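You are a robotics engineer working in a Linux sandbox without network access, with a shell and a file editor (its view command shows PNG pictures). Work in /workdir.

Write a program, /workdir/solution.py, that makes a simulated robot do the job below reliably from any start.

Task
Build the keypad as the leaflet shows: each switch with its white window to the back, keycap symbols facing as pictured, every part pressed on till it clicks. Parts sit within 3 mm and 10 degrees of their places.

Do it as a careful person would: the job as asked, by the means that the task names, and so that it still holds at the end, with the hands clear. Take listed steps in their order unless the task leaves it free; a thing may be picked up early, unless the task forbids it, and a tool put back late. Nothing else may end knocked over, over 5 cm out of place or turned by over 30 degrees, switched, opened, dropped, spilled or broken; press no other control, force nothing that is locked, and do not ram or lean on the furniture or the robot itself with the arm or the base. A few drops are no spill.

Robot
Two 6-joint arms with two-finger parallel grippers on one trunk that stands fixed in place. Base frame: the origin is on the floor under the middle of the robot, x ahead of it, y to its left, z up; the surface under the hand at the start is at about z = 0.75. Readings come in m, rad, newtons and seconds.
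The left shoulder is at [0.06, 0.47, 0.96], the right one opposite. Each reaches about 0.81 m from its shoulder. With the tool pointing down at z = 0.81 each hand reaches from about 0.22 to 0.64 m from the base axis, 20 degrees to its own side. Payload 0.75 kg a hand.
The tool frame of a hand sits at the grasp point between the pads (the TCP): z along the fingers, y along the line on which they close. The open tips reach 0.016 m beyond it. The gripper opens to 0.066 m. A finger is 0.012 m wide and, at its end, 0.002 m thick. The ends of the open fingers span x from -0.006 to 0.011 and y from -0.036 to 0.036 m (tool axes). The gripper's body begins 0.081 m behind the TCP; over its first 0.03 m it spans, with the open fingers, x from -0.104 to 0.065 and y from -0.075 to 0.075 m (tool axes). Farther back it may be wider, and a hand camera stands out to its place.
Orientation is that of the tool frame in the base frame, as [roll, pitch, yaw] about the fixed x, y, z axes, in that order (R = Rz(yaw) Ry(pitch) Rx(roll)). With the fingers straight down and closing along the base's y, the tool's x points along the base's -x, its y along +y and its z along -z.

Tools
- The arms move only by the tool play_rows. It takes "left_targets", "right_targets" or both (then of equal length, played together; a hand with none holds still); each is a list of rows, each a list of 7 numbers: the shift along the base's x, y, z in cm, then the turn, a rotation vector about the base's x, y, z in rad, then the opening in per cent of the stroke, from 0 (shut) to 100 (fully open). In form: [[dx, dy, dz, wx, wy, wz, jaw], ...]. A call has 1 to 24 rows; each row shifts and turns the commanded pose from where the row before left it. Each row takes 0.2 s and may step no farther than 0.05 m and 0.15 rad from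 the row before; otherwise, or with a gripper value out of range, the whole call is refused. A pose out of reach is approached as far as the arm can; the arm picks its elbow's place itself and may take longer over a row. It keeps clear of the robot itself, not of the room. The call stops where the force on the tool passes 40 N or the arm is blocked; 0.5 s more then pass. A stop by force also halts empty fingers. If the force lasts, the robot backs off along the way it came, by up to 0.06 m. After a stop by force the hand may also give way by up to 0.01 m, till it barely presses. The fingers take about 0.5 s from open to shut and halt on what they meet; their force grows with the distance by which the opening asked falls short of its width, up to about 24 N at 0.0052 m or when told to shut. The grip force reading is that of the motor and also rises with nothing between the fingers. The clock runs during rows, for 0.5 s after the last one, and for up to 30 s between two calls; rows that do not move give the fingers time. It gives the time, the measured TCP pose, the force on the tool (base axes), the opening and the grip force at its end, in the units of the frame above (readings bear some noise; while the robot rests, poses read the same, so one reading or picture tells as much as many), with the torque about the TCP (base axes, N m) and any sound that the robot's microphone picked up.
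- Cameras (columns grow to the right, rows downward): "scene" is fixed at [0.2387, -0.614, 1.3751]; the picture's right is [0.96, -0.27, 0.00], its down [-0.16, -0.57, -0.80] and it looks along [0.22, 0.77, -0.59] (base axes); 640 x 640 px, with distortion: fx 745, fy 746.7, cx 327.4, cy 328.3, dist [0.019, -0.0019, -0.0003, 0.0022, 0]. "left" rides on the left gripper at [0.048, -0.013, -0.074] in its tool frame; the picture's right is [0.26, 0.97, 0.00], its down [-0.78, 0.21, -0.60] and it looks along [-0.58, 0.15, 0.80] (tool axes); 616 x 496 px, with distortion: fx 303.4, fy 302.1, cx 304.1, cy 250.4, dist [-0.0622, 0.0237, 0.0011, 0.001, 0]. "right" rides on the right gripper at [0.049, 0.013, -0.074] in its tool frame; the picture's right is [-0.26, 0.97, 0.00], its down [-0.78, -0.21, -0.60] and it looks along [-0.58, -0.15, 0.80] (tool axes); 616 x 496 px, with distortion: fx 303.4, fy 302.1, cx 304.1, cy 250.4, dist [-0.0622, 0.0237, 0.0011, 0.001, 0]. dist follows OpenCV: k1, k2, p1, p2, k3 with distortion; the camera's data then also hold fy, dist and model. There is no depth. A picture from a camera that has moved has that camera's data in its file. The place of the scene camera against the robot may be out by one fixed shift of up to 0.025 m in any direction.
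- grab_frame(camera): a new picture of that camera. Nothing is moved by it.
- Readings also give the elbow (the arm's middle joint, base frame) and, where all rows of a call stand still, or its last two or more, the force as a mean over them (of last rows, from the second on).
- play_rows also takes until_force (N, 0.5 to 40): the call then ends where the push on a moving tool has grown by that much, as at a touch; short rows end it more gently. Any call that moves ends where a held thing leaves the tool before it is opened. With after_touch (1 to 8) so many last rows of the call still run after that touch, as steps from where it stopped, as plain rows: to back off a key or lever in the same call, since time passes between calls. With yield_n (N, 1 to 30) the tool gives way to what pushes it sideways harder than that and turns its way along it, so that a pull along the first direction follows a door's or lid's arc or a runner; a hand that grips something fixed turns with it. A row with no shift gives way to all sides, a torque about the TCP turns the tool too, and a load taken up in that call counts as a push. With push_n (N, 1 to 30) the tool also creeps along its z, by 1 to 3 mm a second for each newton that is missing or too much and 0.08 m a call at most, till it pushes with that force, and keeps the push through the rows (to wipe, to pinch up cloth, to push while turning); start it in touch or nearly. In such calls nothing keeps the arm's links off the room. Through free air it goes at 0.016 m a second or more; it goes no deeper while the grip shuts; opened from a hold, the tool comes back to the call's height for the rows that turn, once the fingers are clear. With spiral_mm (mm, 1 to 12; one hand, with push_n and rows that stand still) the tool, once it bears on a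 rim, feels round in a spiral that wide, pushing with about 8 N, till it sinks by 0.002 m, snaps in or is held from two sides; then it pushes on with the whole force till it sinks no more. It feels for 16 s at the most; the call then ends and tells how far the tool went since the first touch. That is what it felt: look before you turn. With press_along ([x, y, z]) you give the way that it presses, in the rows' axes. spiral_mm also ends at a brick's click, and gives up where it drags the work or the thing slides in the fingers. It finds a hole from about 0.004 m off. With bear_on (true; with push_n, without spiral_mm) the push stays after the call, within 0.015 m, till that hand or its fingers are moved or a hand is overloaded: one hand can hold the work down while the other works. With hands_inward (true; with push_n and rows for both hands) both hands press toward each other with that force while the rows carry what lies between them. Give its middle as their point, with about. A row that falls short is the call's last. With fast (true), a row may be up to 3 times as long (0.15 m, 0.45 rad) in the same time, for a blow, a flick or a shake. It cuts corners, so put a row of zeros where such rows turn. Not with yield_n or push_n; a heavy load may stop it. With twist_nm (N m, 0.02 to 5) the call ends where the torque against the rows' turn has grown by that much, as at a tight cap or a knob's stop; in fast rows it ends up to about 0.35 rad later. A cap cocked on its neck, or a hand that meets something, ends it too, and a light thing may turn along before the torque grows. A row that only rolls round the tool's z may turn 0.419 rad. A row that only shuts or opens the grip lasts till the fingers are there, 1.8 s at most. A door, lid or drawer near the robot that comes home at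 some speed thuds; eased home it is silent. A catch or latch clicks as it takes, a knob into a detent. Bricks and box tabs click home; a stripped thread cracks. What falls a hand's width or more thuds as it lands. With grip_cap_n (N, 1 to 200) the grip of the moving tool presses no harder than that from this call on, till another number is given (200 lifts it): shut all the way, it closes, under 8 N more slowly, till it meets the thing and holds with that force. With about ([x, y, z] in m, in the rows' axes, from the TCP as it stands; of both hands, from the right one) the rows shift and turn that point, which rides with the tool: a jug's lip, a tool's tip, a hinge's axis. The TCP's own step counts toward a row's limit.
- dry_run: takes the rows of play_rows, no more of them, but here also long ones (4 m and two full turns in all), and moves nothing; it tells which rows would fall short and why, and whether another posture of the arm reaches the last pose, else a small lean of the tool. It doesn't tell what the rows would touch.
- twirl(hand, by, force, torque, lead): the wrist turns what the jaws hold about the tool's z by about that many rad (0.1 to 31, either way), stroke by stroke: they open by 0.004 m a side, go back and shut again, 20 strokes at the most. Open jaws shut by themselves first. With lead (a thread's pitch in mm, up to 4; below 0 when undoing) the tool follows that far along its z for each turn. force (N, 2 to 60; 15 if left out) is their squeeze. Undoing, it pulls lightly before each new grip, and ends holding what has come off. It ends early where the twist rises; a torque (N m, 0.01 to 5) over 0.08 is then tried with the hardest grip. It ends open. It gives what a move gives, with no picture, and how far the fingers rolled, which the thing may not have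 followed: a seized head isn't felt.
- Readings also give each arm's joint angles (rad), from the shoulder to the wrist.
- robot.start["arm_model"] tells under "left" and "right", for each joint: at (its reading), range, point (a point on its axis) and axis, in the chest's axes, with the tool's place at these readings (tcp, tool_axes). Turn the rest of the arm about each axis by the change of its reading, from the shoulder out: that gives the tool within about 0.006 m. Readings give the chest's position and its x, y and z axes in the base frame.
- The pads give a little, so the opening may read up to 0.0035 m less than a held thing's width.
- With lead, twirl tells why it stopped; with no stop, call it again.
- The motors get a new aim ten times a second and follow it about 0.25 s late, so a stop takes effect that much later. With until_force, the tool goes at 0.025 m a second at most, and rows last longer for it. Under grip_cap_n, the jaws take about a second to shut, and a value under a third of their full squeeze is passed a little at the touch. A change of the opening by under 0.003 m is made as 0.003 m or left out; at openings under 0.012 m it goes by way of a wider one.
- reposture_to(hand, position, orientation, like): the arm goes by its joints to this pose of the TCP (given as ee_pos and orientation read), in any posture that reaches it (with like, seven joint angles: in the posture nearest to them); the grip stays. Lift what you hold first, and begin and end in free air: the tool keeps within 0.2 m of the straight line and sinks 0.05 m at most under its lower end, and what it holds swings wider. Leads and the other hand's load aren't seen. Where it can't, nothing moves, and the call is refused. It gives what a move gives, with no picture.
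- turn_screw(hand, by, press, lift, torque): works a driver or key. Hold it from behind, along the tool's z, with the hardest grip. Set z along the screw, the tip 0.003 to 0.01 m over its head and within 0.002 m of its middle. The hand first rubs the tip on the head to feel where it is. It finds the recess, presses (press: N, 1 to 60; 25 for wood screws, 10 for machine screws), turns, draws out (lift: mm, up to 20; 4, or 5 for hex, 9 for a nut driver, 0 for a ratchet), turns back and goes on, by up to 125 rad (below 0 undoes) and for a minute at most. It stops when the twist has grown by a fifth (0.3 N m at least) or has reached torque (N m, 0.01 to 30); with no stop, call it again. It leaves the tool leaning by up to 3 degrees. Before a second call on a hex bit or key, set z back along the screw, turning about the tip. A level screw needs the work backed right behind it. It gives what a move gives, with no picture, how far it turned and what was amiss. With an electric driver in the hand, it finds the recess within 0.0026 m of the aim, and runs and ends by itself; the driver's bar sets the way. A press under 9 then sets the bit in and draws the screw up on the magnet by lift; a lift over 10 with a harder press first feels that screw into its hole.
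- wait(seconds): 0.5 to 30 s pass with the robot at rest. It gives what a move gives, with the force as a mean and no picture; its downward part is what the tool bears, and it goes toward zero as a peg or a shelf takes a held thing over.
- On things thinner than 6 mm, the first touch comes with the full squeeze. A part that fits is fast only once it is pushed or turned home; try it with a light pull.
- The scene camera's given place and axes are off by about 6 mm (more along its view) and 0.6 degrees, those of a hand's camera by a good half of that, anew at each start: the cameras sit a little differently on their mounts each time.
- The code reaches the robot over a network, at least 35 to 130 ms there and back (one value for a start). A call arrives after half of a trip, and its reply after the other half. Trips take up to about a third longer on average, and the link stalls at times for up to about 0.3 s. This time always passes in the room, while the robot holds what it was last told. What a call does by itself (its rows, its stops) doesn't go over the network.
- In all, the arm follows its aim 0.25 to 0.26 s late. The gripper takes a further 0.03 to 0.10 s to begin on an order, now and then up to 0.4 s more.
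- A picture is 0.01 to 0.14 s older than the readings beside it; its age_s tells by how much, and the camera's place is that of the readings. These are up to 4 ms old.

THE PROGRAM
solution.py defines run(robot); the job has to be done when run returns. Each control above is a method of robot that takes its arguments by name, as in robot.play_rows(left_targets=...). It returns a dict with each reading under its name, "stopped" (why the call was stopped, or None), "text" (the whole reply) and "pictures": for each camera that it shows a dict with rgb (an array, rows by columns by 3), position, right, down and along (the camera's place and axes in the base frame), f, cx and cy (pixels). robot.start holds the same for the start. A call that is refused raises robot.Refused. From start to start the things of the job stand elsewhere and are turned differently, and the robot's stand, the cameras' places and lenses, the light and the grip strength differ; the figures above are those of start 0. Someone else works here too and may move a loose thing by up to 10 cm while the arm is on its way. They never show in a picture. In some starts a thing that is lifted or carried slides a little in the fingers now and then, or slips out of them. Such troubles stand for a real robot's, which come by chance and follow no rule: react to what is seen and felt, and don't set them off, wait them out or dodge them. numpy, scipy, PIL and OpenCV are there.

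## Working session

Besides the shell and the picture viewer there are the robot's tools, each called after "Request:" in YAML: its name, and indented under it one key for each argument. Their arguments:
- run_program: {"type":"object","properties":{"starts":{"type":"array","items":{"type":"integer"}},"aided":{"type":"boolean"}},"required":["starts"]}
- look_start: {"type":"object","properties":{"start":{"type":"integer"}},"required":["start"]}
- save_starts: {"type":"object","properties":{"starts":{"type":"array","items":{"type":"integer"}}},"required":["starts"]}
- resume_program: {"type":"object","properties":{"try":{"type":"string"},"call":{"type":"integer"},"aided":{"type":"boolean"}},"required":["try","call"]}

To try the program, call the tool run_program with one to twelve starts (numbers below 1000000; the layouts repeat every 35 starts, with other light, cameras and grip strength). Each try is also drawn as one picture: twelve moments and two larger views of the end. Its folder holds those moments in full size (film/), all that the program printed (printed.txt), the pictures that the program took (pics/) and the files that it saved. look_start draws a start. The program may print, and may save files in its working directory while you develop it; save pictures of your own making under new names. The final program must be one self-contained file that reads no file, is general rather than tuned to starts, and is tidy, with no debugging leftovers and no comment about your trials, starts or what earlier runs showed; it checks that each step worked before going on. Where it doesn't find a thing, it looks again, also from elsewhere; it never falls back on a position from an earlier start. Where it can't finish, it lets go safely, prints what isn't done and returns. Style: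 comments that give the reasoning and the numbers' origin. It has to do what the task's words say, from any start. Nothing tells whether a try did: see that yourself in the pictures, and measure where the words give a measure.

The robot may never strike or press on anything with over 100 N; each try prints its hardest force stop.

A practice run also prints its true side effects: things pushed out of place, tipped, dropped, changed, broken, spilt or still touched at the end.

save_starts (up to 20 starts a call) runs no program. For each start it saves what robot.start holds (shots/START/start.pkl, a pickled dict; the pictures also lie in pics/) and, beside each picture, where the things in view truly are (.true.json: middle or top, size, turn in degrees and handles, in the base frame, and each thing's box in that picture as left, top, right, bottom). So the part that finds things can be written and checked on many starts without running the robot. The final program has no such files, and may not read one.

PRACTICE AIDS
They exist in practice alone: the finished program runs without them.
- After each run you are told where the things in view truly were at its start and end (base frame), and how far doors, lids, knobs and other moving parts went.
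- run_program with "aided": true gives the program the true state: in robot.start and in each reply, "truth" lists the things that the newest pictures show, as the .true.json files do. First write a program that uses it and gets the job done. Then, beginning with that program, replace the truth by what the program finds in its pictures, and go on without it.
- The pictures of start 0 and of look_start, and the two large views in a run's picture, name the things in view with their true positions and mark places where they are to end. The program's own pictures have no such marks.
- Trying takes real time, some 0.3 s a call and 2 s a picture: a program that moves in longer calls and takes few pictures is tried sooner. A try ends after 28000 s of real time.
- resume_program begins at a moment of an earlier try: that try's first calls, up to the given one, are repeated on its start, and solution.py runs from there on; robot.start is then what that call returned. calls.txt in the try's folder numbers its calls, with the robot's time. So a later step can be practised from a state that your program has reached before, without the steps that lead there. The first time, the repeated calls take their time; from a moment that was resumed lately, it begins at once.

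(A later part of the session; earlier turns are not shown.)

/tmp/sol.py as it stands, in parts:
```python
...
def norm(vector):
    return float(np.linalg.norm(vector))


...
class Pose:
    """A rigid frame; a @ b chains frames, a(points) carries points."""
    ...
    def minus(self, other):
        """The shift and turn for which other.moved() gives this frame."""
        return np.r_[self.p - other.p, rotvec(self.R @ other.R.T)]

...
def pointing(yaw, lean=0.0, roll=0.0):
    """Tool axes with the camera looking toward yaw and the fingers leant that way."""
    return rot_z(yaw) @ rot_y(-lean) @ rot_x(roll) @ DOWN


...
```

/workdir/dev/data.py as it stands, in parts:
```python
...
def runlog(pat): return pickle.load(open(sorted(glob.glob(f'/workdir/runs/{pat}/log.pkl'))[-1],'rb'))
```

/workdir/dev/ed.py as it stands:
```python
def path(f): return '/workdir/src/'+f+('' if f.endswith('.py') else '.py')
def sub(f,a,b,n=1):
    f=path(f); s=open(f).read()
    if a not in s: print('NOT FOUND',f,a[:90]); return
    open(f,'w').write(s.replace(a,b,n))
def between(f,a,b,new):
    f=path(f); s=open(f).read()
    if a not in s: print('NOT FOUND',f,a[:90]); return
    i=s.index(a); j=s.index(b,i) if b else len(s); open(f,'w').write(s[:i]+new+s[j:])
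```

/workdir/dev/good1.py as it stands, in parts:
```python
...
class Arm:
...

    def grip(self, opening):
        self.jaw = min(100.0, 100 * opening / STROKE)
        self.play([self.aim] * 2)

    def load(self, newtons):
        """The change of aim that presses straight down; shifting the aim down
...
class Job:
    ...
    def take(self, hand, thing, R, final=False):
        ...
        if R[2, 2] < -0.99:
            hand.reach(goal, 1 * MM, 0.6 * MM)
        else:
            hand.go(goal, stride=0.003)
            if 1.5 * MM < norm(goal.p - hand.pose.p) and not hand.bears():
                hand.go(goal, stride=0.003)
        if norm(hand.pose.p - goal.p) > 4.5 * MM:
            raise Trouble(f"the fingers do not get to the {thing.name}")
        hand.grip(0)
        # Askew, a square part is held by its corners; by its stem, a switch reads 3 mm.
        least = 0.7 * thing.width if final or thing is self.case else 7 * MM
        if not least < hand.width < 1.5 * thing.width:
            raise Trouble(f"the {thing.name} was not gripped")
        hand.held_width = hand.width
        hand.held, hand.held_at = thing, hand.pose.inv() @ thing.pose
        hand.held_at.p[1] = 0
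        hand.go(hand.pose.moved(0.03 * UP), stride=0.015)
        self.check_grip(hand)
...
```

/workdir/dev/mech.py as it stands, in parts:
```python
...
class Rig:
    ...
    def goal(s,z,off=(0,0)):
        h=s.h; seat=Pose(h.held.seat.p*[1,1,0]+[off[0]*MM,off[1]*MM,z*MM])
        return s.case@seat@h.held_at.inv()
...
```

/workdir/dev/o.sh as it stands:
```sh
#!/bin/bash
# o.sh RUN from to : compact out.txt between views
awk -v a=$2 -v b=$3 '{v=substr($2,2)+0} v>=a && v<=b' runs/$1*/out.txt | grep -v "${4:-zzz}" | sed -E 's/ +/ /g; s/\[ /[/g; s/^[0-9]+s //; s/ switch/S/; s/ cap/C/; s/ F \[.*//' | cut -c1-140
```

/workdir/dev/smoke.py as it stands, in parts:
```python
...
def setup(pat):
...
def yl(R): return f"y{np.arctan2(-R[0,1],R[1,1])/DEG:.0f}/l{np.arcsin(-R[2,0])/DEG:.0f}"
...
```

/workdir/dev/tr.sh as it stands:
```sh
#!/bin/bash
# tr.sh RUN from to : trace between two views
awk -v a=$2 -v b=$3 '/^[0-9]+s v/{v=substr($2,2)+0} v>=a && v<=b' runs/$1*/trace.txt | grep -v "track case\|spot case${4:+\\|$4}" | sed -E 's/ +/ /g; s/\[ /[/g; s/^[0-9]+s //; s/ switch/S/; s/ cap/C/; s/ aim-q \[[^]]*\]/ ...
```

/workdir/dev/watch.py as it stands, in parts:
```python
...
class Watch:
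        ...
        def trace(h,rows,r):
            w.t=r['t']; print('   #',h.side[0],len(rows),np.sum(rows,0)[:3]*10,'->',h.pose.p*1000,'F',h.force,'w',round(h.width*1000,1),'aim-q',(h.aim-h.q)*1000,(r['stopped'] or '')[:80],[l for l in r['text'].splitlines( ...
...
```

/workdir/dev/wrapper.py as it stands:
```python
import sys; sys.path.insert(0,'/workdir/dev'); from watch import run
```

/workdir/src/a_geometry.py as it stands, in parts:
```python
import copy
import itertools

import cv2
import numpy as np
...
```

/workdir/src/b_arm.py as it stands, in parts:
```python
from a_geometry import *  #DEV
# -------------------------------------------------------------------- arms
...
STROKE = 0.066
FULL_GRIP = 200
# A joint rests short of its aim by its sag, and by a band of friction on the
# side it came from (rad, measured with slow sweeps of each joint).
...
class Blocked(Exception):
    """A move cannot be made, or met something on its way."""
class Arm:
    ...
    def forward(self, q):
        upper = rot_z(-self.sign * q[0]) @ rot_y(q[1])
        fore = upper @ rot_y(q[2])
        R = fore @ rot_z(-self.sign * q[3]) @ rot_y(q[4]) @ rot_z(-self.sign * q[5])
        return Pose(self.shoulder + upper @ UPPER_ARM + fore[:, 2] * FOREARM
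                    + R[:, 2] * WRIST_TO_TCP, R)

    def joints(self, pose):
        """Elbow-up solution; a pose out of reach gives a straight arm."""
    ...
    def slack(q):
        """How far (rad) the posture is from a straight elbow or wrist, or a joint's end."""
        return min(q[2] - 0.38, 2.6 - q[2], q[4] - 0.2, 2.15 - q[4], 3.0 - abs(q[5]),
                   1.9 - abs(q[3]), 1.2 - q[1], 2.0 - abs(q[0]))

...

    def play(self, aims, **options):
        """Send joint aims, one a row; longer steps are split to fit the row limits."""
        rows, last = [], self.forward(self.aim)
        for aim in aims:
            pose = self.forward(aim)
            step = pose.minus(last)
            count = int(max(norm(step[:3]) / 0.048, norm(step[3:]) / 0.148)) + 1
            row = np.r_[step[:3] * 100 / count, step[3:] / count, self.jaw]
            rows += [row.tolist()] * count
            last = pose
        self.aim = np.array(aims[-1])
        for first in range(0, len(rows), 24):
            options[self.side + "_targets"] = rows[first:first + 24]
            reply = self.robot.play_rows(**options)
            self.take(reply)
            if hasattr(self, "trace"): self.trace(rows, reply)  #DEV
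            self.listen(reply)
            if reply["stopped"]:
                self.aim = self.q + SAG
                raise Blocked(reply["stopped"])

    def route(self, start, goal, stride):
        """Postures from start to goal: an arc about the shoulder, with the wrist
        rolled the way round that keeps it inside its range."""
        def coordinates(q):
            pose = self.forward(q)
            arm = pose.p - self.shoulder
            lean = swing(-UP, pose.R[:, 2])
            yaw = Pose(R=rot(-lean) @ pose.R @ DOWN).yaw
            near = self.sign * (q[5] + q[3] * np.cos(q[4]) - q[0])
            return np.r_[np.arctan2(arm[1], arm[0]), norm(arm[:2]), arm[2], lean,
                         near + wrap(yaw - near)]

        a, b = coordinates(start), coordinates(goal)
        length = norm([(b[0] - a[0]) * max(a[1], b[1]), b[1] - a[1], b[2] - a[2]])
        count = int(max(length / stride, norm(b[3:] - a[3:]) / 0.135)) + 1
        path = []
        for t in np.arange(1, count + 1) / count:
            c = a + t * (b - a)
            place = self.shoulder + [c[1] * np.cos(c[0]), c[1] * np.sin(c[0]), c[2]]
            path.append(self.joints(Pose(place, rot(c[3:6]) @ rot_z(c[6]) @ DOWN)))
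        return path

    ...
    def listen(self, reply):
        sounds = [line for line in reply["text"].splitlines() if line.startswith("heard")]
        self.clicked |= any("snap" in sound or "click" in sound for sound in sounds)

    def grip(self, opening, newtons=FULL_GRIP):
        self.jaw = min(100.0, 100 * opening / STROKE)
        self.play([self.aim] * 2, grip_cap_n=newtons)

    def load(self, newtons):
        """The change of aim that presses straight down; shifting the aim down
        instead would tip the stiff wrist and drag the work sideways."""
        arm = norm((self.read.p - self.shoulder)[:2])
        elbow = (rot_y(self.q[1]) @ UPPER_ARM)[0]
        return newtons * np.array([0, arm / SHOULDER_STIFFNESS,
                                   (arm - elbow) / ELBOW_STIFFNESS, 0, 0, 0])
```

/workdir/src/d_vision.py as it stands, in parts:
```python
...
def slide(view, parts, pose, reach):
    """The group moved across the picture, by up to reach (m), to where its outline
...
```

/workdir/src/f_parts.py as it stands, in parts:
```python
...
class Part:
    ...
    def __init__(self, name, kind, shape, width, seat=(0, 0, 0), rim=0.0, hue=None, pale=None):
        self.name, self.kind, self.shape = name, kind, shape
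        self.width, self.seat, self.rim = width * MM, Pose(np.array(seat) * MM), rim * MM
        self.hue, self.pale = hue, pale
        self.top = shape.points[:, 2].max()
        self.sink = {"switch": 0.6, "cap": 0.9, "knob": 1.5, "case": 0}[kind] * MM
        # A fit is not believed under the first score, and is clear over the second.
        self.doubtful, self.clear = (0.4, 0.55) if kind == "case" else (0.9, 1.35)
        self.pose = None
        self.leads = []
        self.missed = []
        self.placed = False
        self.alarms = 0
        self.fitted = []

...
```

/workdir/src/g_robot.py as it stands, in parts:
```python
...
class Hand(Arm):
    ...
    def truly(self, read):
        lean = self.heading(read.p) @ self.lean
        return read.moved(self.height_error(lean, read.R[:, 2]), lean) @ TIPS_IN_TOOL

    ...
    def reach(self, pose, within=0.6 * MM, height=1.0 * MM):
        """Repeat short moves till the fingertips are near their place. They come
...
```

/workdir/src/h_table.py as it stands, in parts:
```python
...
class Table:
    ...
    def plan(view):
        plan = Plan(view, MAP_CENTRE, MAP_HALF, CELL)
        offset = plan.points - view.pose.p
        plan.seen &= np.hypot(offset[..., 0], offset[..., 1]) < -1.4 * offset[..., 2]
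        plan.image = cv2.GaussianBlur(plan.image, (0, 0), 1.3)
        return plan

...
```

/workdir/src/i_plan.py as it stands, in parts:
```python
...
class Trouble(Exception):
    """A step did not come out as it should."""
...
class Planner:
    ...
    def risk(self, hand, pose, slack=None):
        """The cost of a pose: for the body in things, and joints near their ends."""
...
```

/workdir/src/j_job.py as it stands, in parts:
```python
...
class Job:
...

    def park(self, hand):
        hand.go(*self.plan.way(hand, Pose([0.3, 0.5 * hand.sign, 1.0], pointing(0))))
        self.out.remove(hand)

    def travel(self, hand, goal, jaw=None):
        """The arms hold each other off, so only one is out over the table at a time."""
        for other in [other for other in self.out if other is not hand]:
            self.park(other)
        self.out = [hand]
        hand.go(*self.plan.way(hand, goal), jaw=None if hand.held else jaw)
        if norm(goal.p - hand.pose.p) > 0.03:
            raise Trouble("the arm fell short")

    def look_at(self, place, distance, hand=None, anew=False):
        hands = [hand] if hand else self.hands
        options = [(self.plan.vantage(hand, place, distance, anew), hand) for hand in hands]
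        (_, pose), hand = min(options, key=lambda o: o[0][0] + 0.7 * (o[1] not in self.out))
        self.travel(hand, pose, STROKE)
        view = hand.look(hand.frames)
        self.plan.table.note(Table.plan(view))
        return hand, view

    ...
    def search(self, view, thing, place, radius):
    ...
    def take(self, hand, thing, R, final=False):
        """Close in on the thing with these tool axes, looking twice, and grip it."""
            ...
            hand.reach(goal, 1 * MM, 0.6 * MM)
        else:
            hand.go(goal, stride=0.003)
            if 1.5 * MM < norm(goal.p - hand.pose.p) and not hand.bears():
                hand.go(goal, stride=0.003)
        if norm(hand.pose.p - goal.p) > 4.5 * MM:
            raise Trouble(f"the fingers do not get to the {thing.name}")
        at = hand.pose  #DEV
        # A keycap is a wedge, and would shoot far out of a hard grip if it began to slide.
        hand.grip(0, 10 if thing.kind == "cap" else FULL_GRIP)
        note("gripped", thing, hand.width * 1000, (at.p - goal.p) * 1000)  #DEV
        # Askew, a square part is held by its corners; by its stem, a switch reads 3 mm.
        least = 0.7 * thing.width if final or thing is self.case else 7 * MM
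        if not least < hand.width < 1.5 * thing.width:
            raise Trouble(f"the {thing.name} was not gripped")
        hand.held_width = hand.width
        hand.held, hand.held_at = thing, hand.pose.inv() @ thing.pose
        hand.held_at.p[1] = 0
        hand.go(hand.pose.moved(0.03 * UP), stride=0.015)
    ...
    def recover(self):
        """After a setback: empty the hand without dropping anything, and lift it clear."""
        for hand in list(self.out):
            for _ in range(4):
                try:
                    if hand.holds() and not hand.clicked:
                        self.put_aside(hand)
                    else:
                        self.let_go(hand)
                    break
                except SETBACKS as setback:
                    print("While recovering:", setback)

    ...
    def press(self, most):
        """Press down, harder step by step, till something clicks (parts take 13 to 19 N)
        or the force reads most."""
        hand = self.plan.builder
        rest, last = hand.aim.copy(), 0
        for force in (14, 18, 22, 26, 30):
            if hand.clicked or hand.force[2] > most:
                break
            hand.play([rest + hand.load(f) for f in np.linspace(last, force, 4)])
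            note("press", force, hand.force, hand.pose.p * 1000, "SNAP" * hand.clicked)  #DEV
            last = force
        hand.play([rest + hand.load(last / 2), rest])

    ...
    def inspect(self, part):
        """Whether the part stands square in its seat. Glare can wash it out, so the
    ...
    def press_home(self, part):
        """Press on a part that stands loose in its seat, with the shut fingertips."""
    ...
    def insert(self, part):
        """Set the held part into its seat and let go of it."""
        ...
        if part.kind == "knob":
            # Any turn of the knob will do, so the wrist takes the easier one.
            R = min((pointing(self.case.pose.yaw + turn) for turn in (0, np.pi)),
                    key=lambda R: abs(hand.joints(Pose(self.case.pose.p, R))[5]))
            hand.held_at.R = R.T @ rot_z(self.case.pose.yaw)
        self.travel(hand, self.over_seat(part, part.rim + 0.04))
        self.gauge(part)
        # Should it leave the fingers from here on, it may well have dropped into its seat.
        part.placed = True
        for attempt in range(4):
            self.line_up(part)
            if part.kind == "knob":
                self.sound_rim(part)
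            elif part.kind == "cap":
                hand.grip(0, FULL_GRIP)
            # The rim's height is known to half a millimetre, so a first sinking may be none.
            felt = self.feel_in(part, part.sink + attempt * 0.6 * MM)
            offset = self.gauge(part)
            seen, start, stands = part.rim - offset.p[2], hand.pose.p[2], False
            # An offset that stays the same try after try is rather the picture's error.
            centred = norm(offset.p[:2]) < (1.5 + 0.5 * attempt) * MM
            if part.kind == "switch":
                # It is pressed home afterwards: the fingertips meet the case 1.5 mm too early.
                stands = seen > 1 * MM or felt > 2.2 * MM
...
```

```bash
cd /workdir && grep -A4 -B2 "v26 spot orange" runs/043_start62/trace.txt | sed -E 's/ +/ /g' | cut -c1-200; grep -n "^1[5-7][0-9]\.[0-9] s\| 1[5-7][0-9]\.[0-9] s" runs/043_start62/calls.txt | head -20; cat > /tmp/p62.py <<'E'
import sys; sys.path.insert(0,'/workdir/dev')
from smoke import *
j,V=setup('043_start62'); pl=j.plan; L=runlog('043_start62'); h=j.hands[1]
d=L[26]; h.read=d['read']; h.q=h.joints(h.read); print(h.q.round(2).tolist(), yl(h.read.R))
way=pl.way(h,Pose([0.3,-.5,1.0],pointing(0)))
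for p in way: print(p.p*1000,yl(p.R))
for q in h.way(way): p=h.forward(q); print(q.round(2).tolist(),p.p*1000,yl(p.R),round(pl.risk(h,h.truly(p),h.slack(q)+.04),1))
E
python /tmp/p62.py
```

```text
159s v25 spot case 0.75 [ 506.6 -219.4 771.9] y6 T1 ERR [-0.4 4.6 -0.1] y-3 T0
 # r 24 [-219.5 319.5 -67.6] -> [306.2 130.9 816.2] F [-2.1 -4.7 1.7] w 66.0 aim-q [ 9.6 -72.7 167.5 -30.5 -130.3 32. ] 
166s v26 spot orange switch 1.72 [320.7 151.5 757.8] y82 T1 ERR [-1.3 7.5 -1.2] y-3 T0
166s v26 ferry orange switch 0.6 left y-8/l-0 -> [300. -30. 750.] y-60/l-0
 # r 32 [ -2.3 -627.3 201.2] -> [306.5 133.9 833.8] F [-3.4 -7.2 2.1] w 66.0 aim-q [-1280.8 -1601.7 1830.5 11.1 -12.3 -208.2] 
 # r 32 [ -2.3 -627.3 201.2] -> [255.9 32.6 853.7] F [ 4. 10.4 -2.2] w 66.0 aim-q [-1336.4 -1004.5 760.2 132.5 391.2 -625.4] 
 # l 20 [ 20.9 -349.1 -206.4] -> [321.3 152.9 793.2] F [-0.9 0.9 2.2] w 42.0 aim-q [ 8. -15.3 -6.4 -12.2 6. 23.5] 
76:76 150.1 s play_rows
77:77 150.3 s grab_frame
78:78 151.2 s play_rows
79:79 152.5 s play_rows
80:80 154.3 s play_rows
81:81 158.7 s play_rows
82:82 158.8 s grab_frame
83:83 165.5 s play_rows
84:84 165.6 s grab_frame
85:85 167.7 s play_rows
86:86 170.0 s play_rows
87:87 174.7 s play_rows
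88:88 174.8 s grab_frame
89:89 176.2 s play_rows
90:90 176.4 s grab_frame
91:91 177.8 s play_rows
92:92 178.7 s play_rows
93:93 179.5 s play_rows
[1.2, 1.15, 0.43, -0.08, 1.31, 0.16] y60/l15
[307.4 130.9 815. ] y60/l15
[235.1 -44.6 890. ] y61/l0
[ 300. -500. 1000.] y-0/l-0
[ 300. -500. 1000.] y-0/l-0
[1.2, 1.15, 0.43, -0.08, 1.31, 0.16] [306.1 129.7 831.1] y60/l15 0.2
[1.2, 0.97, 0.74, -0.07, 1.21, 0.16] [296.1 105.1 841.8] y60/l13 0.0
[1.2, 0.86, 0.92, -0.06, 1.18, 0.16] [286.2  80.5 852.5] y61/l11 0.0
[1.2, 0.76, 1.07, -0.04, 1.17, 0.15] [276.3  55.9 863.2] y61/l9 0.0
[1.19, 0.67, 1.19, -0.03, 1.17, 0.14] [266.3  31.3 873.9] y61/l6 0.0
[1.19, 0.59, 1.3, -0.02, 1.18, 0.14] [256.3   6.7 884.6] y61/l4 0.0
[1.18, 0.51, 1.39, -0.01, 1.2, 0.13] [246.4 -17.9 895.3] y61/l2 0.0
[1.18, 0.43, 1.48, 0.0, 1.23, 0.12] [236.4 -42.5 906. ] y61/l0 0.0
[1.12, 0.4, 1.52, 0.0, 1.22, 0.11] [257.  -62.6 911. ] y58/l0 0.0
[1.06, 0.36, 1.57, 0.0, 1.22, 0.1] [276.  -83.6 916. ] y55/l0 0.0
[1.0, 0.32, 1.6, 0.0, 1.21, 0.09] [ 293.1 -105.4  921. ] y52/l-0 0.0
[0.94, 0.29, 1.64, 0.0, 1.21, 0.08] [ 308.4 -127.9  926. ] y50/l-0 0.0
[0.88, 0.25, 1.68, 0.0, 1.21, 0.07] [ 322.  -150.8  931. ] y47/l-0 0.0
[0.82, 0.21, 1.71, 0.0, 1.21, 0.05] [ 333.7 -174.2  936. ] y44/l-0 0.0
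[0.77, 0.18, 1.75, 0.0, 1.22, 0.04] [ 343.5 -197.8  941. ] y41/l-0 0.0
[0.71, 0.14, 1.78, 0.0, 1.22, 0.03] [ 351.6 -221.4  946. ] y39/l-0 0.0
[0.65, 0.11, 1.81, 0.0, 1.23, 0.02] [ 357.9 -245.1  951. ] y36/l0 0.0
[0.59, 0.07, 1.84, 0.0, 1.23, 0.01] [ 362.4 -268.6  956. ] y33/l-0 0.0
[0.53, 0.03, 1.87, 0.0, 1.24, -0.0] [ 365.2 -291.9  961. ] y30/l0 0.0
[0.47, -0.0, 1.89, 0.0, 1.25, -0.01] [ 366.4 -314.7  966. ] y28/l-0 0.0
[0.41, -0.04, 1.92, 0.0, 1.26, -0.02] [ 366.  -337.1  971. ] y25/l-0 0.0
[0.35, -0.08, 1.94, 0.0, 1.27, -0.03] [ 364.  -358.8  976. ] y22/l-0 0.0
[0.29, -0.11, 1.97, 0.0, 1.29, -0.05] [ 360.5 -379.9  981. ] y19/l0 0.0
[0.23, -0.15, 1.99, 0.0, 1.3, -0.06] [ 355.7 -400.1  986. ] y17/l0 0.0
[0.17, -0.18, 2.01, 0.0, 1.32, -0.07] [ 349.5 -419.4  991. ] y14/l0 0.0
[0.11, -0.22, 2.03, 0.0, 1.34, -0.08] [ 342.2 -437.8  996. ] y11/l0 0.0
[0.05, -0.26, 2.05, 0.0, 1.35, -0.09] [ 333.7 -455.1 1001. ] y8/l0 0.0
[-0.0, -0.29, 2.06, 0.0, 1.37, -0.1] [ 324.2 -471.2 1006. ] y6/l0 0.0
[-0.06, -0.33, 2.08, 0.0, 1.4, -0.11] [ 313.7 -486.2 1011. ] y3/l-0 0.0
[-0.12, -0.37, 2.09, 0.0, 1.42, -0.12] [ 302.5 -500.  1016. ] y-0/l-0 0.0
[-0.12, -0.37, 2.09, 0.0, 1.42, -0.12] [ 302.5 -500.  1016. ] y-0/l-0 0.0
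```

```bash
cd /workdir && cat > solution.py <<'E'
def run(robot):
    s=robot.start
    print(s["text"][:900])
    print(s["right_joint angles"], s["right_elbow"])
    r=robot.play_rows(right_targets=[[0,0,0,0,0,0,100]]*10)
    print(r["right_joint angles"], r["right_elbow"], r["right_ee_pos"], r["text"][:200])
E
```

```text
(no output)
```

Request:
resume_program:
  try: "043_start62"
  call: 85

```text
start 62: the program ran to its end; ended at 170 s after 1 calls; force stops 0; side effects: none; picture: runs/044_start62/film.png
truly, at the start (base frame, m): keypad case middle [0.507, -0.224, 0.767], turned 9.0 degrees; blue key switch middle [0.365, -0.038, 0.759], turned 13.0 degrees; orange key switch middle [0.322, 0.144, 0.759], turned 85.0 degrees; purple key switch middle [0.471, 0.112, 0.759], turned -34.0 degrees; yellow keycap middle [0.639, -0.122, 0.755], turned 158.0 degrees; green keycap middle [0.449, 0.049, 0.755], turned 48.0 degrees; red keycap middle [0.412, 0.102, 0.755], turned 38.0 degrees; volume knob middle [0.447, -0.028, 0.758], turned -44.0 degrees; fuse middle [0.457, -0.303, 0.77], turned -90.0 degrees; fuse cap middle [0.457, -0.355, 0.78], turned -90.0 degrees; preamp valve middle [0.527, -0.303, 0.789], turned -90.0 degrees; keycap rack middle [0.449, -0.12, 0.755], turned -90.0 degrees; preamp valve middle [0.527, -0.355, 0.789], turned -90.0 degrees; pilot lamp lens middle [0.457, -0.407, 0.778], turned -90.0 degrees; power valve middle [0.599, -0.303, 0.8], turned -90.0 degrees; preamp valve middle [0.527, -0.407, 0.789], turned -90.0 degrees
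truly, at the end (base frame, m): keypad case middle [0.507, -0.224, 0.767], turned 9.0 degrees; blue key switch middle [0.469, -0.23, 0.773], turned 8.0 degrees; orange key switch middle [0.322, 0.144, 0.759], turned 85.0 degrees; purple key switch middle [0.471, 0.112, 0.759], turned -34.0 degrees; yellow keycap middle [0.639, -0.122, 0.755], turned 158.0 degrees; green keycap middle [0.449, 0.049, 0.755], turned 48.0 degrees; red keycap middle [0.412, 0.102, 0.755], turned 38.0 degrees; volume knob middle [0.447, -0.028, 0.758], turned -44.0 degrees; switch rack middle [0.449, 0.2, 0.755], turned -90.0 degrees; yellow power lead middle [0.283, 0.497, 0.752]; red patch lead middle [0.385, 0.497, 0.754]; jack plug middle [0.355, 0.589, 0.757], turned 0.0 degrees; power plug middle [0.313, 0.612, 0.755], turned 0.0 degrees; jack plug middle [0.415, 0.589, 0.757], turned 0.0 degrees; keycap rack middle [0.449, -0.12, 0.755], turned -90.0 degrees; pedalboard middle [0.52, 0.67, 0.797], turned -90.0 degrees
t: 167.7
left_ee_pos: [0.303, 0.4989, 1.0207]
left_orientation: [3.135, 0.03, 3.135]
left_force: [-0.9, 0.1, 1.0]
left_torque: [0.0, 0.02, 0.03]
left_grip_width: 0.066
left_gripper_force: 0.0
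left_joint angles: [-0.115, -0.389, 0.0, 2.093, -0.002, 1.408, -0.124]
left_elbow: [0.0021, 0.4629, 1.2599]
right_ee_pos: [0.3061, 0.1325, 0.849]
right_orientation: [-3.108, 0.264, -2.072]
right_force: [-3.5, -7.0, 1.7]
right_torque: [0.03, -0.08, -0.1]
right_grip_width: 0.066
right_gripper_force: 0.1
right_joint angles: [1.204, 1.203, 0.0, 0.269, -0.068, 1.414, 0.14]
right_elbow: [0.168, -0.1891, 1.0121]
right hand out of reach, approached as far as the arm can: row 1 (row 1: joint 2 at its end (1 is at the shoulder); short by 0.01 m and 0.0 rad)
right joints allow a turn about the tool's z of: [2.793, -3.142]
chest position: [0.0002, -0.0003, 0.96]
chest axes: [[1.0, 0.0, 0.0], [0.0, 1.0, 0.0], [0
[1.204, 1.203, 0.0, 0.269, -0.068, 1.414, 0.14] [0.168, -0.1891, 1.0121]
[1.204, 1.206, 0.0, 0.262, -0.068, 1.417, 0.14] [0.1681, -0.1889, 1.011] [0.3063, 0.1325, 0.8492] t: 170.3
left_ee_pos: [0.303, 0.4989, 1.0207]
left_orientation: [3.135, 0.03, 3.135]
left_force: [0.9, -0.6, 0.4]
left_mean force: [0.02, -0.06, -0.16]
left_torque: [-0.01, 0.02, -0.01]
left_grip_widt
```

```bash
cd /workdir && cp dev/wrapper.py solution.py && bash dev/o.sh 043_start141 27 46 "track case\|in hand\|spot case" | head -44; echo; bash dev/o.sh 043_start138 48 80 "track case\|spot case\|landed" | head -60
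```

```text
v27 track orangeS 1.52 [313.8 10.6 759.9] y62 T0 ERR [2.8 4.6 0.9] y-1 T0
v27 floor -0.26 [-7.9 14.5 10.2]
v27 gripped orangeS 14.2 [0.2 -0.5 0.8]
v28 gauge [4.8 2.1 50. ] [-5.1 1.7 -1.2] TRUE [6.2 2.4 51. ] y0 T8
v29 gauge [1.9 -0.6 15. ] [0.3 -0.9 0.5] TRUE [3.2 -0.9 16. ] y1 T4
v29 landed [-1.8 1. -2. ] [-2.3 5.1 4.2]
v30 gauge [-0.5 0.1 3.8] [-0.5 -2. 0.3] TRUE [0.3 -0.2 5. ] y1 T3
v31 inspect orangeS 1.64 [0.3 0.9 4.8] [10.4 0.2 0.7] TRUE [0.6 0.8 5. ] y0 T14
v31 press 14 [-11.1 14.5 36.1] [274.4 130.6 785.7] 
v32 inspect orangeS 1.68 [0.1 1. 4.3] [10.6 -0.1 0.2] TRUE [0.6 0.8 5. ] y0 T14
v32 press 14 [-8.7 12.6 37.6] [275. 131.4 785.6] 
v33 inspect orangeS 1.67 [0.5 1.1 5.4] [10.7 0.4 0.7] TRUE [0.8 1.8 5. ] y0 T14
v33 SETBACK stopped in row 4 (left hand): the force on the tool passed its limit at 40 N (the readings are from after the stop); the command
v35 inspect orangeS 1.61 [0.3 0.4 4.2] [9.1 0.1 0.2] TRUE [0.6 0.8 5. ] y-1 T13
v35 press 14 [-6.5 10.2 35.8] [275. 131.3 785.9] 
v36 inspect orangeS 1.67 [0.4 0.8 4.6] [12.3 0. -1.3] TRUE [0.6 0.8 5. ] y-1 T13
v36 SETBACK stopped in row 4 (left hand): the force on the tool passed its limit at 40 N (the readings are from after the stop); the command
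v38 inspect orangeS 1.64 [0.1 0.9 4. ] [10.4 0. -0.2] TRUE [0.8 1.8 5. ] y-1 T14
v38 press 14 [-6.6 10.1 37.4] [274.6 131.6 785.8] 
v39 inspect orangeS 1.63 [0.4 1. 5.1] [9.9 0.4 0.4] TRUE [0.8 1.8 5. ] y-1 T14
v39 press 14 [-7.5 10.1 35.6] [274.3 132. 785.6] 
v40 inspect orangeS 1.66 [0.6 1.2 5.4] [12. -0.4 -1.4] TRUE [0.8 1.8 5. ] y-1 T14
v40 SETBACK stopped in row 4 (left hand): the force on the tool passed its limit at 40 N (the readings are from after the stop); the command
v42 inspect orangeS 0.76 [0.2 -0.4 1.8] [-3.3 2.7 89.8] TRUE [1. -1.4 5. ] y-1 T31
v43 inspect orangeS 0.92 [0. -1.2 3.9] [3.5 1. 0.2] TRUE [1. -1.4 5. ] y-1 T31
v43 press 14 [-2.4 6.3 31.1] [282.5 130.2 783. ] 
v44 inspect orangeS 1.48 [0.2 0.4 2. ] [3. -0. -0.1] TRUE [0.8 1.8 5. ] y0 T14
v44 press 14 [-5.3 9.3 30.9] [278.7 130.9 782.6] 
v45 inspect orangeS 1.55 [-0.2 0.3 5. ] [6.2 -1.8 -1.5] TRUE [0.8 1.8 5. ] y0 T14
v45 press 14 [-8.1 14.7 35.8] [276.7 131.3 785.6] 
v46 inspect orangeS 1.59 [0.4 0.5 2.5] [5.2 -0.1 -2.7] TRUE [-0.4 1.1 5. ] y0 T14
v46 press 14 [-6.9 11.8 37.7] [277.1 130.7 785.6] 
v46 SETBACK the orangeS is not seen to be home

v48 in hand purpleS 1.23 [-0.2 0.2 -2.1] [4.2 -0.8]
v48 gauge [4.5 -2.4 19.6] [0.8 1.4 -0.1] TRUE [4.6 -2.1 20. ] y0 T1
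v49 in hand purpleS 1.24 [-0.2 0.3 -2. ] [3.9 -0.8]
v49 gauge [-1.1 -1.7 8.9] [-2.5 0.1 0. ] TRUE [-0.4 -2.2 10. ] y0 T1
v50 in hand purpleS 1.34 [-0.1 0.3 -2.2] [3.7 -0.8]
v50 gauge [-0.9 -1.4 9.1] [1.3 -0.1 -0.3] TRUE [-0.6 -0.8 10. ] y0 T2
v51 in hand purpleS 1.4 [-0.2 0.3 -2.2] [3.2 -1.7]
v51 gauge [-0.4 -0.4 3.1] [1.6 1.6 -0.1] TRUE [-0.1 0. 4. ] y-1 T3
v52 inspect purpleS 1.55 [0.4 0. 1. ] [-1.5 3.2 -0.3] TRUE [0.6 0.8 2. ] y-1 T0
v52 press 14 [-8.9 7.9 31.1] [448.1 174.3 782.7] SNAP
v53 inspect purpleS 1.6 [0.3 -0.1 1. ] [-2.1 1.3 -0. ] TRUE [0.6 0.8 1. ] y-1 T0
v53 SEATED purpleS TRUE [0.6 0.8 1. ] y-1 T0
v55 spot yellowC 1.59 [302.3 117.4 757.2] y-5 T0 ERR [-2.7 -1.6 2.2] y3 T0
v56 track yellowC 1.14 [302.6 117.6 759.5] y-5 T0 ERR [-2.4 -1.4 4.5] y3 T0
v57 track yellowC 1.35 [304.2 118. 757.5] y-5 T1 ERR [-0.8 -1. 2.5] y3 T0
v57 floor -1.34 [-4.8 8. 8.7]
v57 gripped yellowC 17.4 [0.3 0.4 0.6]
v57 SETBACK stopped in row 10 (left hand): the held thing left the tool; the commanded pose is now the measured one
v59 spot yellowC 1.6 [385.4 183.4 758.1] y-42 T0 ERR [-2.6 -4.6 3.1] y3 T0
v60 spot yellowC 1.56 [386.3 187.2 756.3] y-42 T1 ERR [-1.7 -0.8 1.3] y3 T0
v60 ferry yellowC 0.7 left y33/l-0 -> [360. 100. 750.] y-60/l-0
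v61 track yellowC 1.49 [387. 187.5 756.6] y-42 T1 ERR [-1. -0.5 1.6] y3 T0
v62 track yellowC 1.53 [388.1 187.8 756.3] y-41 T1 ERR [0.1 -0.2 1.3] y4 T0
v62 gripped yellowC 17.4 [0.2 0.1 -0.1]
v62 set down yellowC [-0.4 0.4 2.1] [-7.8 10.1 8.1] 1.45
v63 spot yellowC 1.66 [359.9 99.1 757. ] y-150 T1 ERR [-1.1 -0.9 2. ] y3 T0
v64 track yellowC 1.61 [359.8 99.4 756.9] y-150 T1 ERR [-1.2 -0.6 1.9] y3 T0
v65 track yellowC 1.66 [360.3 99.8 757.4] y-150 T1 ERR [-0.7 -0.2 2.4] y3 T0
v65 floor -1.29 [-0.4 0.8 9.3]
v65 gripped yellowC 17.4 [-0.9 0.1 0. ]
v66 in hand yellowC 1.17 [0.2 0.6 -1.7] [0.8 0.7]
v66 gauge [4.7 -0.7 56.8] [-1.3 1. -0.1] TRUE [3.2 -1.3 54. ] y-1 T9
v67 in hand yellowC 1.13 [0.3 0.1 -2.1] [0.7 0.9]
v67 gauge [2.9 -0.9 23.4] [0.5 -1. -0. ] TRUE [1.6 -0.1 20. ] y-1 T11
v67 SETBACK stopped in row 2 (left hand): the held thing left the tool; the commanded pose is now the measured one
v69 inspect yellowC 0.23 [0.4 0.2 0.6] [-3.6 -3.2 -88.8] TRUE [0.1 11.1 9. ] y1 T39
v70 inspect yellowC 0.36 [0.3 0.1 3.5] [3.9 -1.5 0.7] TRUE [0.1 11.1 9. ] y1 T39
v70 SETBACK the yellowC is not seen to be home
v72 spot yellowC 1.61 [434.8 209.3 782.9] y-49 T41 ERR [-2.2 -0.7 1.9] y3 T39
v73 track yellowC 1.55 [442.2 207.8 785. ] y-49 T40 ERR [5.2 -2.2 4. ] y3 T39
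v74 track yellowC 1.56 [441.8 208. 784.5] y-49 T40 ERR [4.8 -2. 3.5] y3 T39
v74 floor -0.63 [-2.7 2.3 6.1]
v74 gripped yellowC 17.4 [0.4 0.1 1.9]
v75 in hand yellowC 1.37 [2.2 -0.4 -2.5] [-1.9 -0. ]
v75 gauge [-0.3 -5.2 53.8] [1.3 0.5 -1.4] TRUE [0. -3.9 53. ] y-1 T8
v76 in hand yellowC 1.31 [2.4 -0.5 -2.7] [-1.3 0.7]
v76 gauge [0.1 -1.3 23.8] [-1.2 0.5 0.2] TRUE [0.2 -0.3 23. ] y1 T6
v77 in hand yellowC 1.3 [2.1 -0.5 -2.4] [-1.3 0.3]
v77 gauge [-0.4 -0.4 13.4] [-0.8 0.6 0.4] TRUE [0.2 -0.3 13. ] y1 T7
v77 press 14 [-8.7 6.2 27.8] [431. 200.9 782.1] 
v78 in hand yellowC 1.33 [1.8 -0.5 -2. ] [-1.5 -0.1]
v78 gauge [1.7 0.5 19.9] [0.8 -0.2 0.4] TRUE [1.5 1.3 20. ] y1 T8
v79 in hand yellowC 1.3 [1.9 -0.5 -1.9] [-1.1 0.5]
v79 gauge [-0.2 -0.4 13.7] [0. 0.6 -0.7] TRUE [-0.4 -1.1 13. ] y0 T7
v79 press 14 [-5.9 4.3 22.8] [431.9 200.5 782.1] 
v80 in hand yellowC 1.35 [2.8 -0.9 -3.6] [-1.7 0.5]
v80 gauge [0.1 -0.5 22.4] [0.1 -0.3 -0.1] TRUE [1. -0.9 20. ] y2 T8
```

```bash
cd /workdir && cat > /tmp/st.py <<'E'
import re,glob
from collections import Counter
for pats in (('03[234]*',),('03[678]*',),('041*','043*')):
    picks=0; rolled=[]; left=Counter(); runs=0; allp=Counter()
    for f in sorted(sum((glob.glob(f'/workdir/runs/{p}/out.txt') for p in pats),[])):
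        runs+=1; cur=None; seen=False
        for l in open(f):
            m=re.search(r'gripped (\w+ \w+|knob|case) ([\d.]+)',l)
            if m and float(m[2])>7: cur=m[1].split()[-1]; seen=False; allp[cur]+=1
            m=re.search(r'gauge \[.*?\] \[\s*(\S+)\s+(\S+)\s+\S+\s*\] TRUE .* T(\d+)',l)
            if m and cur=='cap' and not seen:
                if int(m[3])-(float(m[1])**2+float(m[2])**2)**.5>5: rolled.append(f.split('/')[-2][4:]+':'+l.split()[1]); seen=True
            if 'SETBACK' in l and ('left the tool' in l or 'held thing left' in l or 'slipped' in l): left[cur]+=1
    print(pats,'runs',runs,dict(allp),'left',dict(left),'rolled',rolled)
E
python /tmp/st.py; bash dev/tr.sh 043_start138 66 68 | head -14;  grep -B7 "held thing left" runs/043_start140/trace.txt | sed -E 's/ +/ /g; s/ aim-q \[[^]]*\]//' | cut -c1-130 | head -9
```

```text
('03[234]*',) runs 14 {'case': 24, 'switch': 78, 'cap': 106, 'knob': 31} left {'cap': 7, 'knob': 1, 'case': 1, 'switch': 1} rolled ['start71:v77', 'start53:v62']
('03[678]*',) runs 19 {'case': 16, 'switch': 101, 'cap': 97, 'knob': 23} left {'cap': 1} rolled ['start90:v81', 'start134:v110']
('041*', '043*') runs 14 {'case': 10, 'switch': 68, 'cap': 71, 'knob': 18} left {'switch': 2, 'cap': 4} rolled ['start124:v66', 'start138:v53', 'start139:v92', 'start44:v69', 'start138:v66', 'start138:v75', 'start140:v66']
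v66 in hand yellowC 1.17 [0.2 0.6 -1.7] [0.8 0.7]
v66 gauge [4.7 -0.7 56.8] [-1.3 1. -0.1] TRUE [3.2 -1.3 54. ] y-1 T9 F [1.5 -1. -1.5]
 # l 5 [-4.8 2.4 -43.1] -> [428.1 202. 793.8] F [1.9 -1.4 4. ] w 16.6 
v67 in hand yellowC 1.13 [0.3 0.1 -2.1] [0.7 0.9]
v67 gauge [2.9 -0.9 23.4] [0.5 -1. -0. ] TRUE [1.6 -0.1 20. ] y-1 T11 F [1.9 -1.4 4. ]
 # l 2 [0. 0. 0.] -> [427.5 202.6 793. ] F [-2.8 2.4 0.8] w 0.0 stopped in row 2 (left hand): the held thing left the tool; t
v67 SETBACK stopped in row 2 (left hand): the held thing left the tool; the commanded pose is now the measured one
 # l 1 [0. 0. 0.] -> [428.4 202.1 793.1] F [1.8 -0.6 -0.2] w 0.0 
 # l 2 [0. 0. 0.] -> [427.8 202.5 793.1] F [-1.8 0.8 -0.2] w 10.1 
 # l 6 [1.2 -0.6 47.6] -> [426.2 203.2 831.3] F [-0.7 2.1 -4.9] w 10.1 
 # l 6 [44. -49.6 32.4] -> [474.1 152.3 872.1] F [-9.8 6.9 0. ] w 65.9 
 # l 7 [-49.5 48.3 -62.2] -> [424.2 198.7 808.7] F [6.9 -6.1 -1.8] w 50.0 
400s v66 in hand yellow cap 1.25 [2. 0.9 1.4] [ 1.9 -0. ]
400s v66 track case 0.7 [341.8 192.1 772.7] y-119 T1 ERR [0.8 3.1 0.7] y-1 T0
400s v66 gauge [-1.2 7.7 55.6] [2.3 0.4 1.1] TRUE [-0.6 6.6 56. ] y0 T14 F [ 7.4 -5.8 -2.3]
 # l 5 [ -5.9 3.4 -40.2] -> [362.4 225.2 797.6] F [ 0.3 -1.8 3.7] w 16.5 
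402s v67 in hand yellow cap 1.17 [2.2 0.9 1.1] [1.6 0.1]
402s v67 track case 0.74 [341.7 191.9 772.8] y-119 T1 ERR [0.7 2.9 0.8] y-1 T0
402s v67 gauge [ 0.5 1.5 24. ] [ 0.9 0.1 -0.3] TRUE [ 0.9 1.8 24. ] y-1 T12 F [ 0.3 -1.8 3.7]
 # l 2 [0. 0. 0.] -> [362.2 226.8 796.7] F [ 0.2 -0.9 0.2] w 0.0 stopped in row 2 (left hand): the held thing left the tool; the c
404s v67 SETBACK stopped in row 2 (left hand): the held thing left the tool; the commanded pose is now the measured one
```

```bash
cd /workdir && cat > /tmp/pr.py <<'E'
import re,glob,numpy as np
from collections import Counter
c=Counter(); forces=[]
for f in sorted(glob.glob('/workdir/runs/0[34]*/out.txt')):
    seq=[]; 
    for l in open(f):
        m=re.search(r'inspect (\w+ \w+|knob) (-?[\d.]+) \[\s*(\S+)\s+(\S+)\s+(\S+)\s*\] \[\s*(\S+)\s+(\S+)\s+\S+\s*\]',l)
        if m: last=(m[1],float(m[5]),round(np.hypot(float(m[6]),float(m[7])))); new=True
        m=re.search(r'press (\d+) \[\s*(\S+)\s+(\S+)\s+(\S+)\s*\]',l)
        if m and 'SNAP' in l: forces.append(int(m[1]))
        if m and m[1]=='14' and 'new' in dir() and new: seq.append(last[1:]); new=False
        if 'gauge' in l: new=False
        if 'SEATED' in l or 'not seen to be home' in l:
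            ok='SEATED' in l
            c[(len(seq),ok)]+=1
            if len(seq)>1 or (seq and (not ok or seq[0][0]>3.2)): print(f.split('/')[-2],last[0],seq,ok)
            seq=[]; new=False
print(sorted(c.items()),Counter(forces))
E
python /tmp/pr.py
```

```text
033_start38 orange switch [(3.3, 2)] True
036_start105 blue switch [(2.3, 2), (0.5, 1)] True
038_start131 orange switch [(3.5, 2)] True
038_start135 orange switch [(3.4, 3)] True
038_start135 purple switch [(4.1, 4)] True
041_start62 orange switch [(5.1, 8), (2.0, 1)] True
043_start141 orange switch [(4.8, 10), (4.3, 11), (4.2, 9), (4.0, 10), (5.1, 10), (3.9, 4), (2.0, 3), (5.0, 6), (2.5, 5)] False
043_start145 purple switch [(3.5, 2)] True
[((0, False), 3), ((0, True), 167), ((1, True), 153), ((2, True), 2), ((9, False), 1)] Counter({14: 199, 18: 12})
```

```bash
cd /workdir/dev && python - <<'E'
from ed import *
# full grip again
sub('b_arm','FULL_GRIP = 200\n','')
between('b_arm','    def grip(self','    def load(','''    def grip(self, opening):
        self.jaw = min(100.0, 100 * opening / STROKE)
        self.play([self.aim] * 2)

''')
sub('j_job','''        # A keycap is a wedge, and would shoot far out of a hard grip if it began to slide.
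        hand.grip(0, 10 if thing.kind == "cap" else FULL_GRIP)
''','''        hand.grip(0)
''')
sub('j_job','''            elif part.kind == "cap":
                hand.grip(0, FULL_GRIP)
''','')
# rows that fall short
between('b_arm','    def play(self','    def route(','''    def play(self, aims):
        """Send joint aims, one a row; longer steps are split to fit the row limits."""
        while aims:
            rows, served, last = [], [], self.forward(self.aim)
            for i, aim in enumerate(aims):
                pose = self.forward(aim)
                step = pose.minus(last)
                count = int(max(norm(step[:3]) / 0.048, norm(step[3:]) / 0.148)) + 1
                if rows and len(rows) + count > 24:
                    break
                rows += [np.r_[step[:3] * 100 / count, step[3:] / count, self.jaw].tolist()] * count
                served += [i + 1] * count
                last, self.aim = pose, np.array(aim)
            reply = self.robot.play_rows(**{self.side + "_targets": rows})
            self.take(reply)
            if hasattr(self, "trace"): self.trace(rows, reply)  #DEV
            self.listen(reply)
            # A stop, or a row out of reach, ends the call and leaves the aim where the arm is.
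            short = re.search(r"out of reach.*?row (\\d+)", reply["text"])
            if short or reply["stopped"]:
                self.aim = self.q + SAG
            if reply["stopped"]:
                raise Blocked(reply["stopped"])
            aims = aims[served[int(short[1]) - 1 if short else -1]:]

''')
sub('a_geometry','import itertools\n','import itertools\nimport re\n')
between('j_job','    def park(self','    def look_at(','''    def park(self, hand):
        self.drive(hand, Pose([0.3, 0.5 * hand.sign, 1.0], pointing(0)))
        self.out.remove(hand)

    def drive(self, hand, goal, jaw=None):
        hand.go(*self.plan.way(hand, goal), jaw=jaw)
        if norm(goal.p - hand.pose.p) > 0.03:
            raise Trouble("the arm fell short")

    def travel(self, hand, goal, jaw=None):
        """The arms hold each other off, so only one is out over the table at a time."""
        for other in [other for other in self.out if other is not hand]:
            self.park(other)
        self.out = [hand]
        self.drive(hand, goal, None if hand.held else jaw)

''')
sub('j_job','''        rest, last = hand.aim.copy(), 0
        for force in (14, 18, 22, 26, 30):
''','''        rest, last = hand.aim.copy(), 0
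        # Up to 8 N of what it reads before the push are friction.
        for force in np.arange(14, 31, 4) - np.clip(hand.force[2] - 8, 0, 8):
''')
sub('j_job','''        part.placed = True
''','''        part.placed, part.presses = True, 0
''')
sub('j_job','''        for _ in range(4):
            if not self.inspect(part):
                break
            if hand.clicked:
                return
            self.press_home(part)
''','''        while self.inspect(part):
            if hand.clicked:
                return
            # What two presses do not send home is cocked on the rim, and is set in anew.
            part.presses += 1
            if part.presses > 2:
                break
            self.press_home(part)
''')
sub('f_parts','''        self.alarms = 0
''','''        self.presses = self.alarms = 0
''')
E
sed -i 's/(r\[.stopped.\] or ..)\[:80\],/(r["stopped"] or "")[:80],[l[:150] for l in r["text"].splitlines() if "reach" in l or "short" in l] or "",/' watch.py; grep -n "reach" watch.py | cut -c1-60; cd ..; python dev/smoke.py 027_start47; grep -n "\.play(" src/*.py | cut -c1-140
```

```text
13:            w.t=r['t']; print('   #',h.side[0],len(rows),
case 0.9 left y-54/l-0 [300.  80. 750.] y-75/l-0 True 
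blue switch 0.1 left y-82/l-0 [310.  50. 750.] y-60/l-0 True [array([472.7, 326.1, 762. ])]
green cap 8.5 left y-180/l-35 [350. 210. 750.] y60/l50 False [array([491.2, 148.1, 762. ])]
knob 0.2 left y120/l-15 [310.  50. 750.] y-60/l-15 False [array([570.9, 147.4, 762. ])]
ok 2.9s
src/b_arm.py:131:        self.play(aims + aims[-1:] * (stride > 0.02))
src/b_arm.py:147:        self.play([self.aim] * 2)
src/j_job.py:247:        hand.play([hand.q + SAG])
src/j_job.py:271:        hand.play([hand.q + SAG])
src/j_job.py:387:        hand.play([hover + dip / 2, hover + dip, hover + dip])
src/j_job.py:417:            hand.play([rest + hand.joint_step(rot_z(k * np.pi / 3)[:, 0] * size)
src/j_job.py:430:            hand.play([rest + hand.load(f) for f in np.linspace(last, force, 4)])
src/j_job.py:433:        hand.play([rest + hand.load(last / 2), rest])
```

```bash
cd /workdir && cat > solution.py <<'E'
def run(robot):
    def play(rows):
        r=robot.play_rows(right_targets=rows)
        print(r["t"],[round(x,3) for x in r["right_ee_pos"]],r["stopped"],[l[:260] for l in r["text"].splitlines() if not l.split(":")[0].replace(" ","").replace("_","").isalpha() or "reach" in l or "short" in l][:-1])
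    play([[0,0,0,0,0,0,100]])
    play([[2,1,0,0,0,0,100]]*12+[[-2,-1,0,0,0,0,100]]*12)
    play([[-2,-1,0,0,0,0,100]]*8)
    play([[-3,0,-2,0,0,0,100]]*10+[[3,0,2,0,0,0,100]]*10)
    play([[3,0,2,0,0,0,100]]*4)
    play([[0,2,0,0,0,0,100]]*12+[[0,-2,0,0,0,0,100]]*12)
E
```

```text
(no output)
```

Request:
resume_program:
  try: "044_start62"
  call: 0

```text
refused: call: 1 to 86 in that try
```

Request:
resume_program:
  try: "044_start62"
  call: 1

```text
start 62: the program ran to its end; ended at 21 s after 6 calls; force stops 0; side effects: none; picture: runs/045_start62/film.png
truly, at the start (base frame, m): keypad case middle [0.507, -0.224, 0.767], turned 9.0 degrees; blue key switch middle [0.365, -0.038, 0.759], turned 13.0 degrees; orange key switch middle [0.322, 0.144, 0.759], turned 85.0 degrees; purple key switch middle [0.471, 0.112, 0.759], turned -34.0 degrees; yellow keycap middle [0.639, -0.122, 0.755], turned 158.0 degrees; green keycap middle [0.449, 0.049, 0.755], turned 48.0 degrees; red keycap middle [0.412, 0.102, 0.755], turned 38.0 degrees; volume knob middle [0.447, -0.028, 0.758], turned -44.0 degrees; fuse middle [0.457, -0.303, 0.77], turned -90.0 degrees; fuse cap middle [0.457, -0.355, 0.78], turned -90.0 degrees; preamp valve middle [0.527, -0.303, 0.789], turned -90.0 degrees; keycap rack middle [0.449, -0.12, 0.755], turned -90.0 degrees; preamp valve middle [0.527, -0.355, 0.789], turned -90.0 degrees; pilot lamp lens middle [0.457, -0.407, 0.778], turned -90.0 degrees; power valve middle [0.599, -0.303, 0.8], turned -90.0 degrees; preamp valve middle [0.527, -0.407, 0.789], turned -90.0 degrees
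truly, at the end (base frame, m): keypad case middle [0.507, -0.224, 0.767], turned 9.0 degrees; blue key switch middle [0.365, -0.038, 0.759], turned 13.0 degrees; orange key switch middle [0.322, 0.144, 0.759], turned 85.0 degrees; purple key switch middle [0.471, 0.112, 0.759], turned -34.0 degrees; yellow keycap middle [0.639, -0.122, 0.755], turned 158.0 degrees; green keycap middle [0.449, 0.049, 0.755], turned 48.0 degrees; red keycap middle [0.412, 0.102, 0.755], turned 38.0 degrees; volume knob middle [0.447, -0.028, 0.758], turned -44.0 degrees; switch rack middle [0.449, 0.2, 0.755], turned -90.0 degrees; pilot lamp lens middle [0.457, -0.407, 0.778], turned -90.0 degrees; keycap rack middle [0.449, -0.12, 0.755], turned -90.0 degrees; amplifier chassis middle [0.517, -0.64, 0.815], turned -90.0 degrees; fuse cap middle [0.457, -0.355, 0.78], turned -90.0 degrees
4.5 [0.302, -0.498, 1.016] None []
10.0 [0.305, -0.498, 1.016] None []
12.2 [0.145, -0.577, 1.018] None []
13.8 [0.024, -0.576, 0.941] None ["right hand out of reach, approached as far as the arm can: row 5 (row 5: the arm would meet the robot's body; short by 0.035 m and 0.0 rad)"]
15.3 [0.141, -0.575, 1.015] None []
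20.8 [0.139, -0.576, 1.014] None []
```

```bash
cd /workdir && cp dev/wrapper.py solution.py
```

```text
(no output)
```

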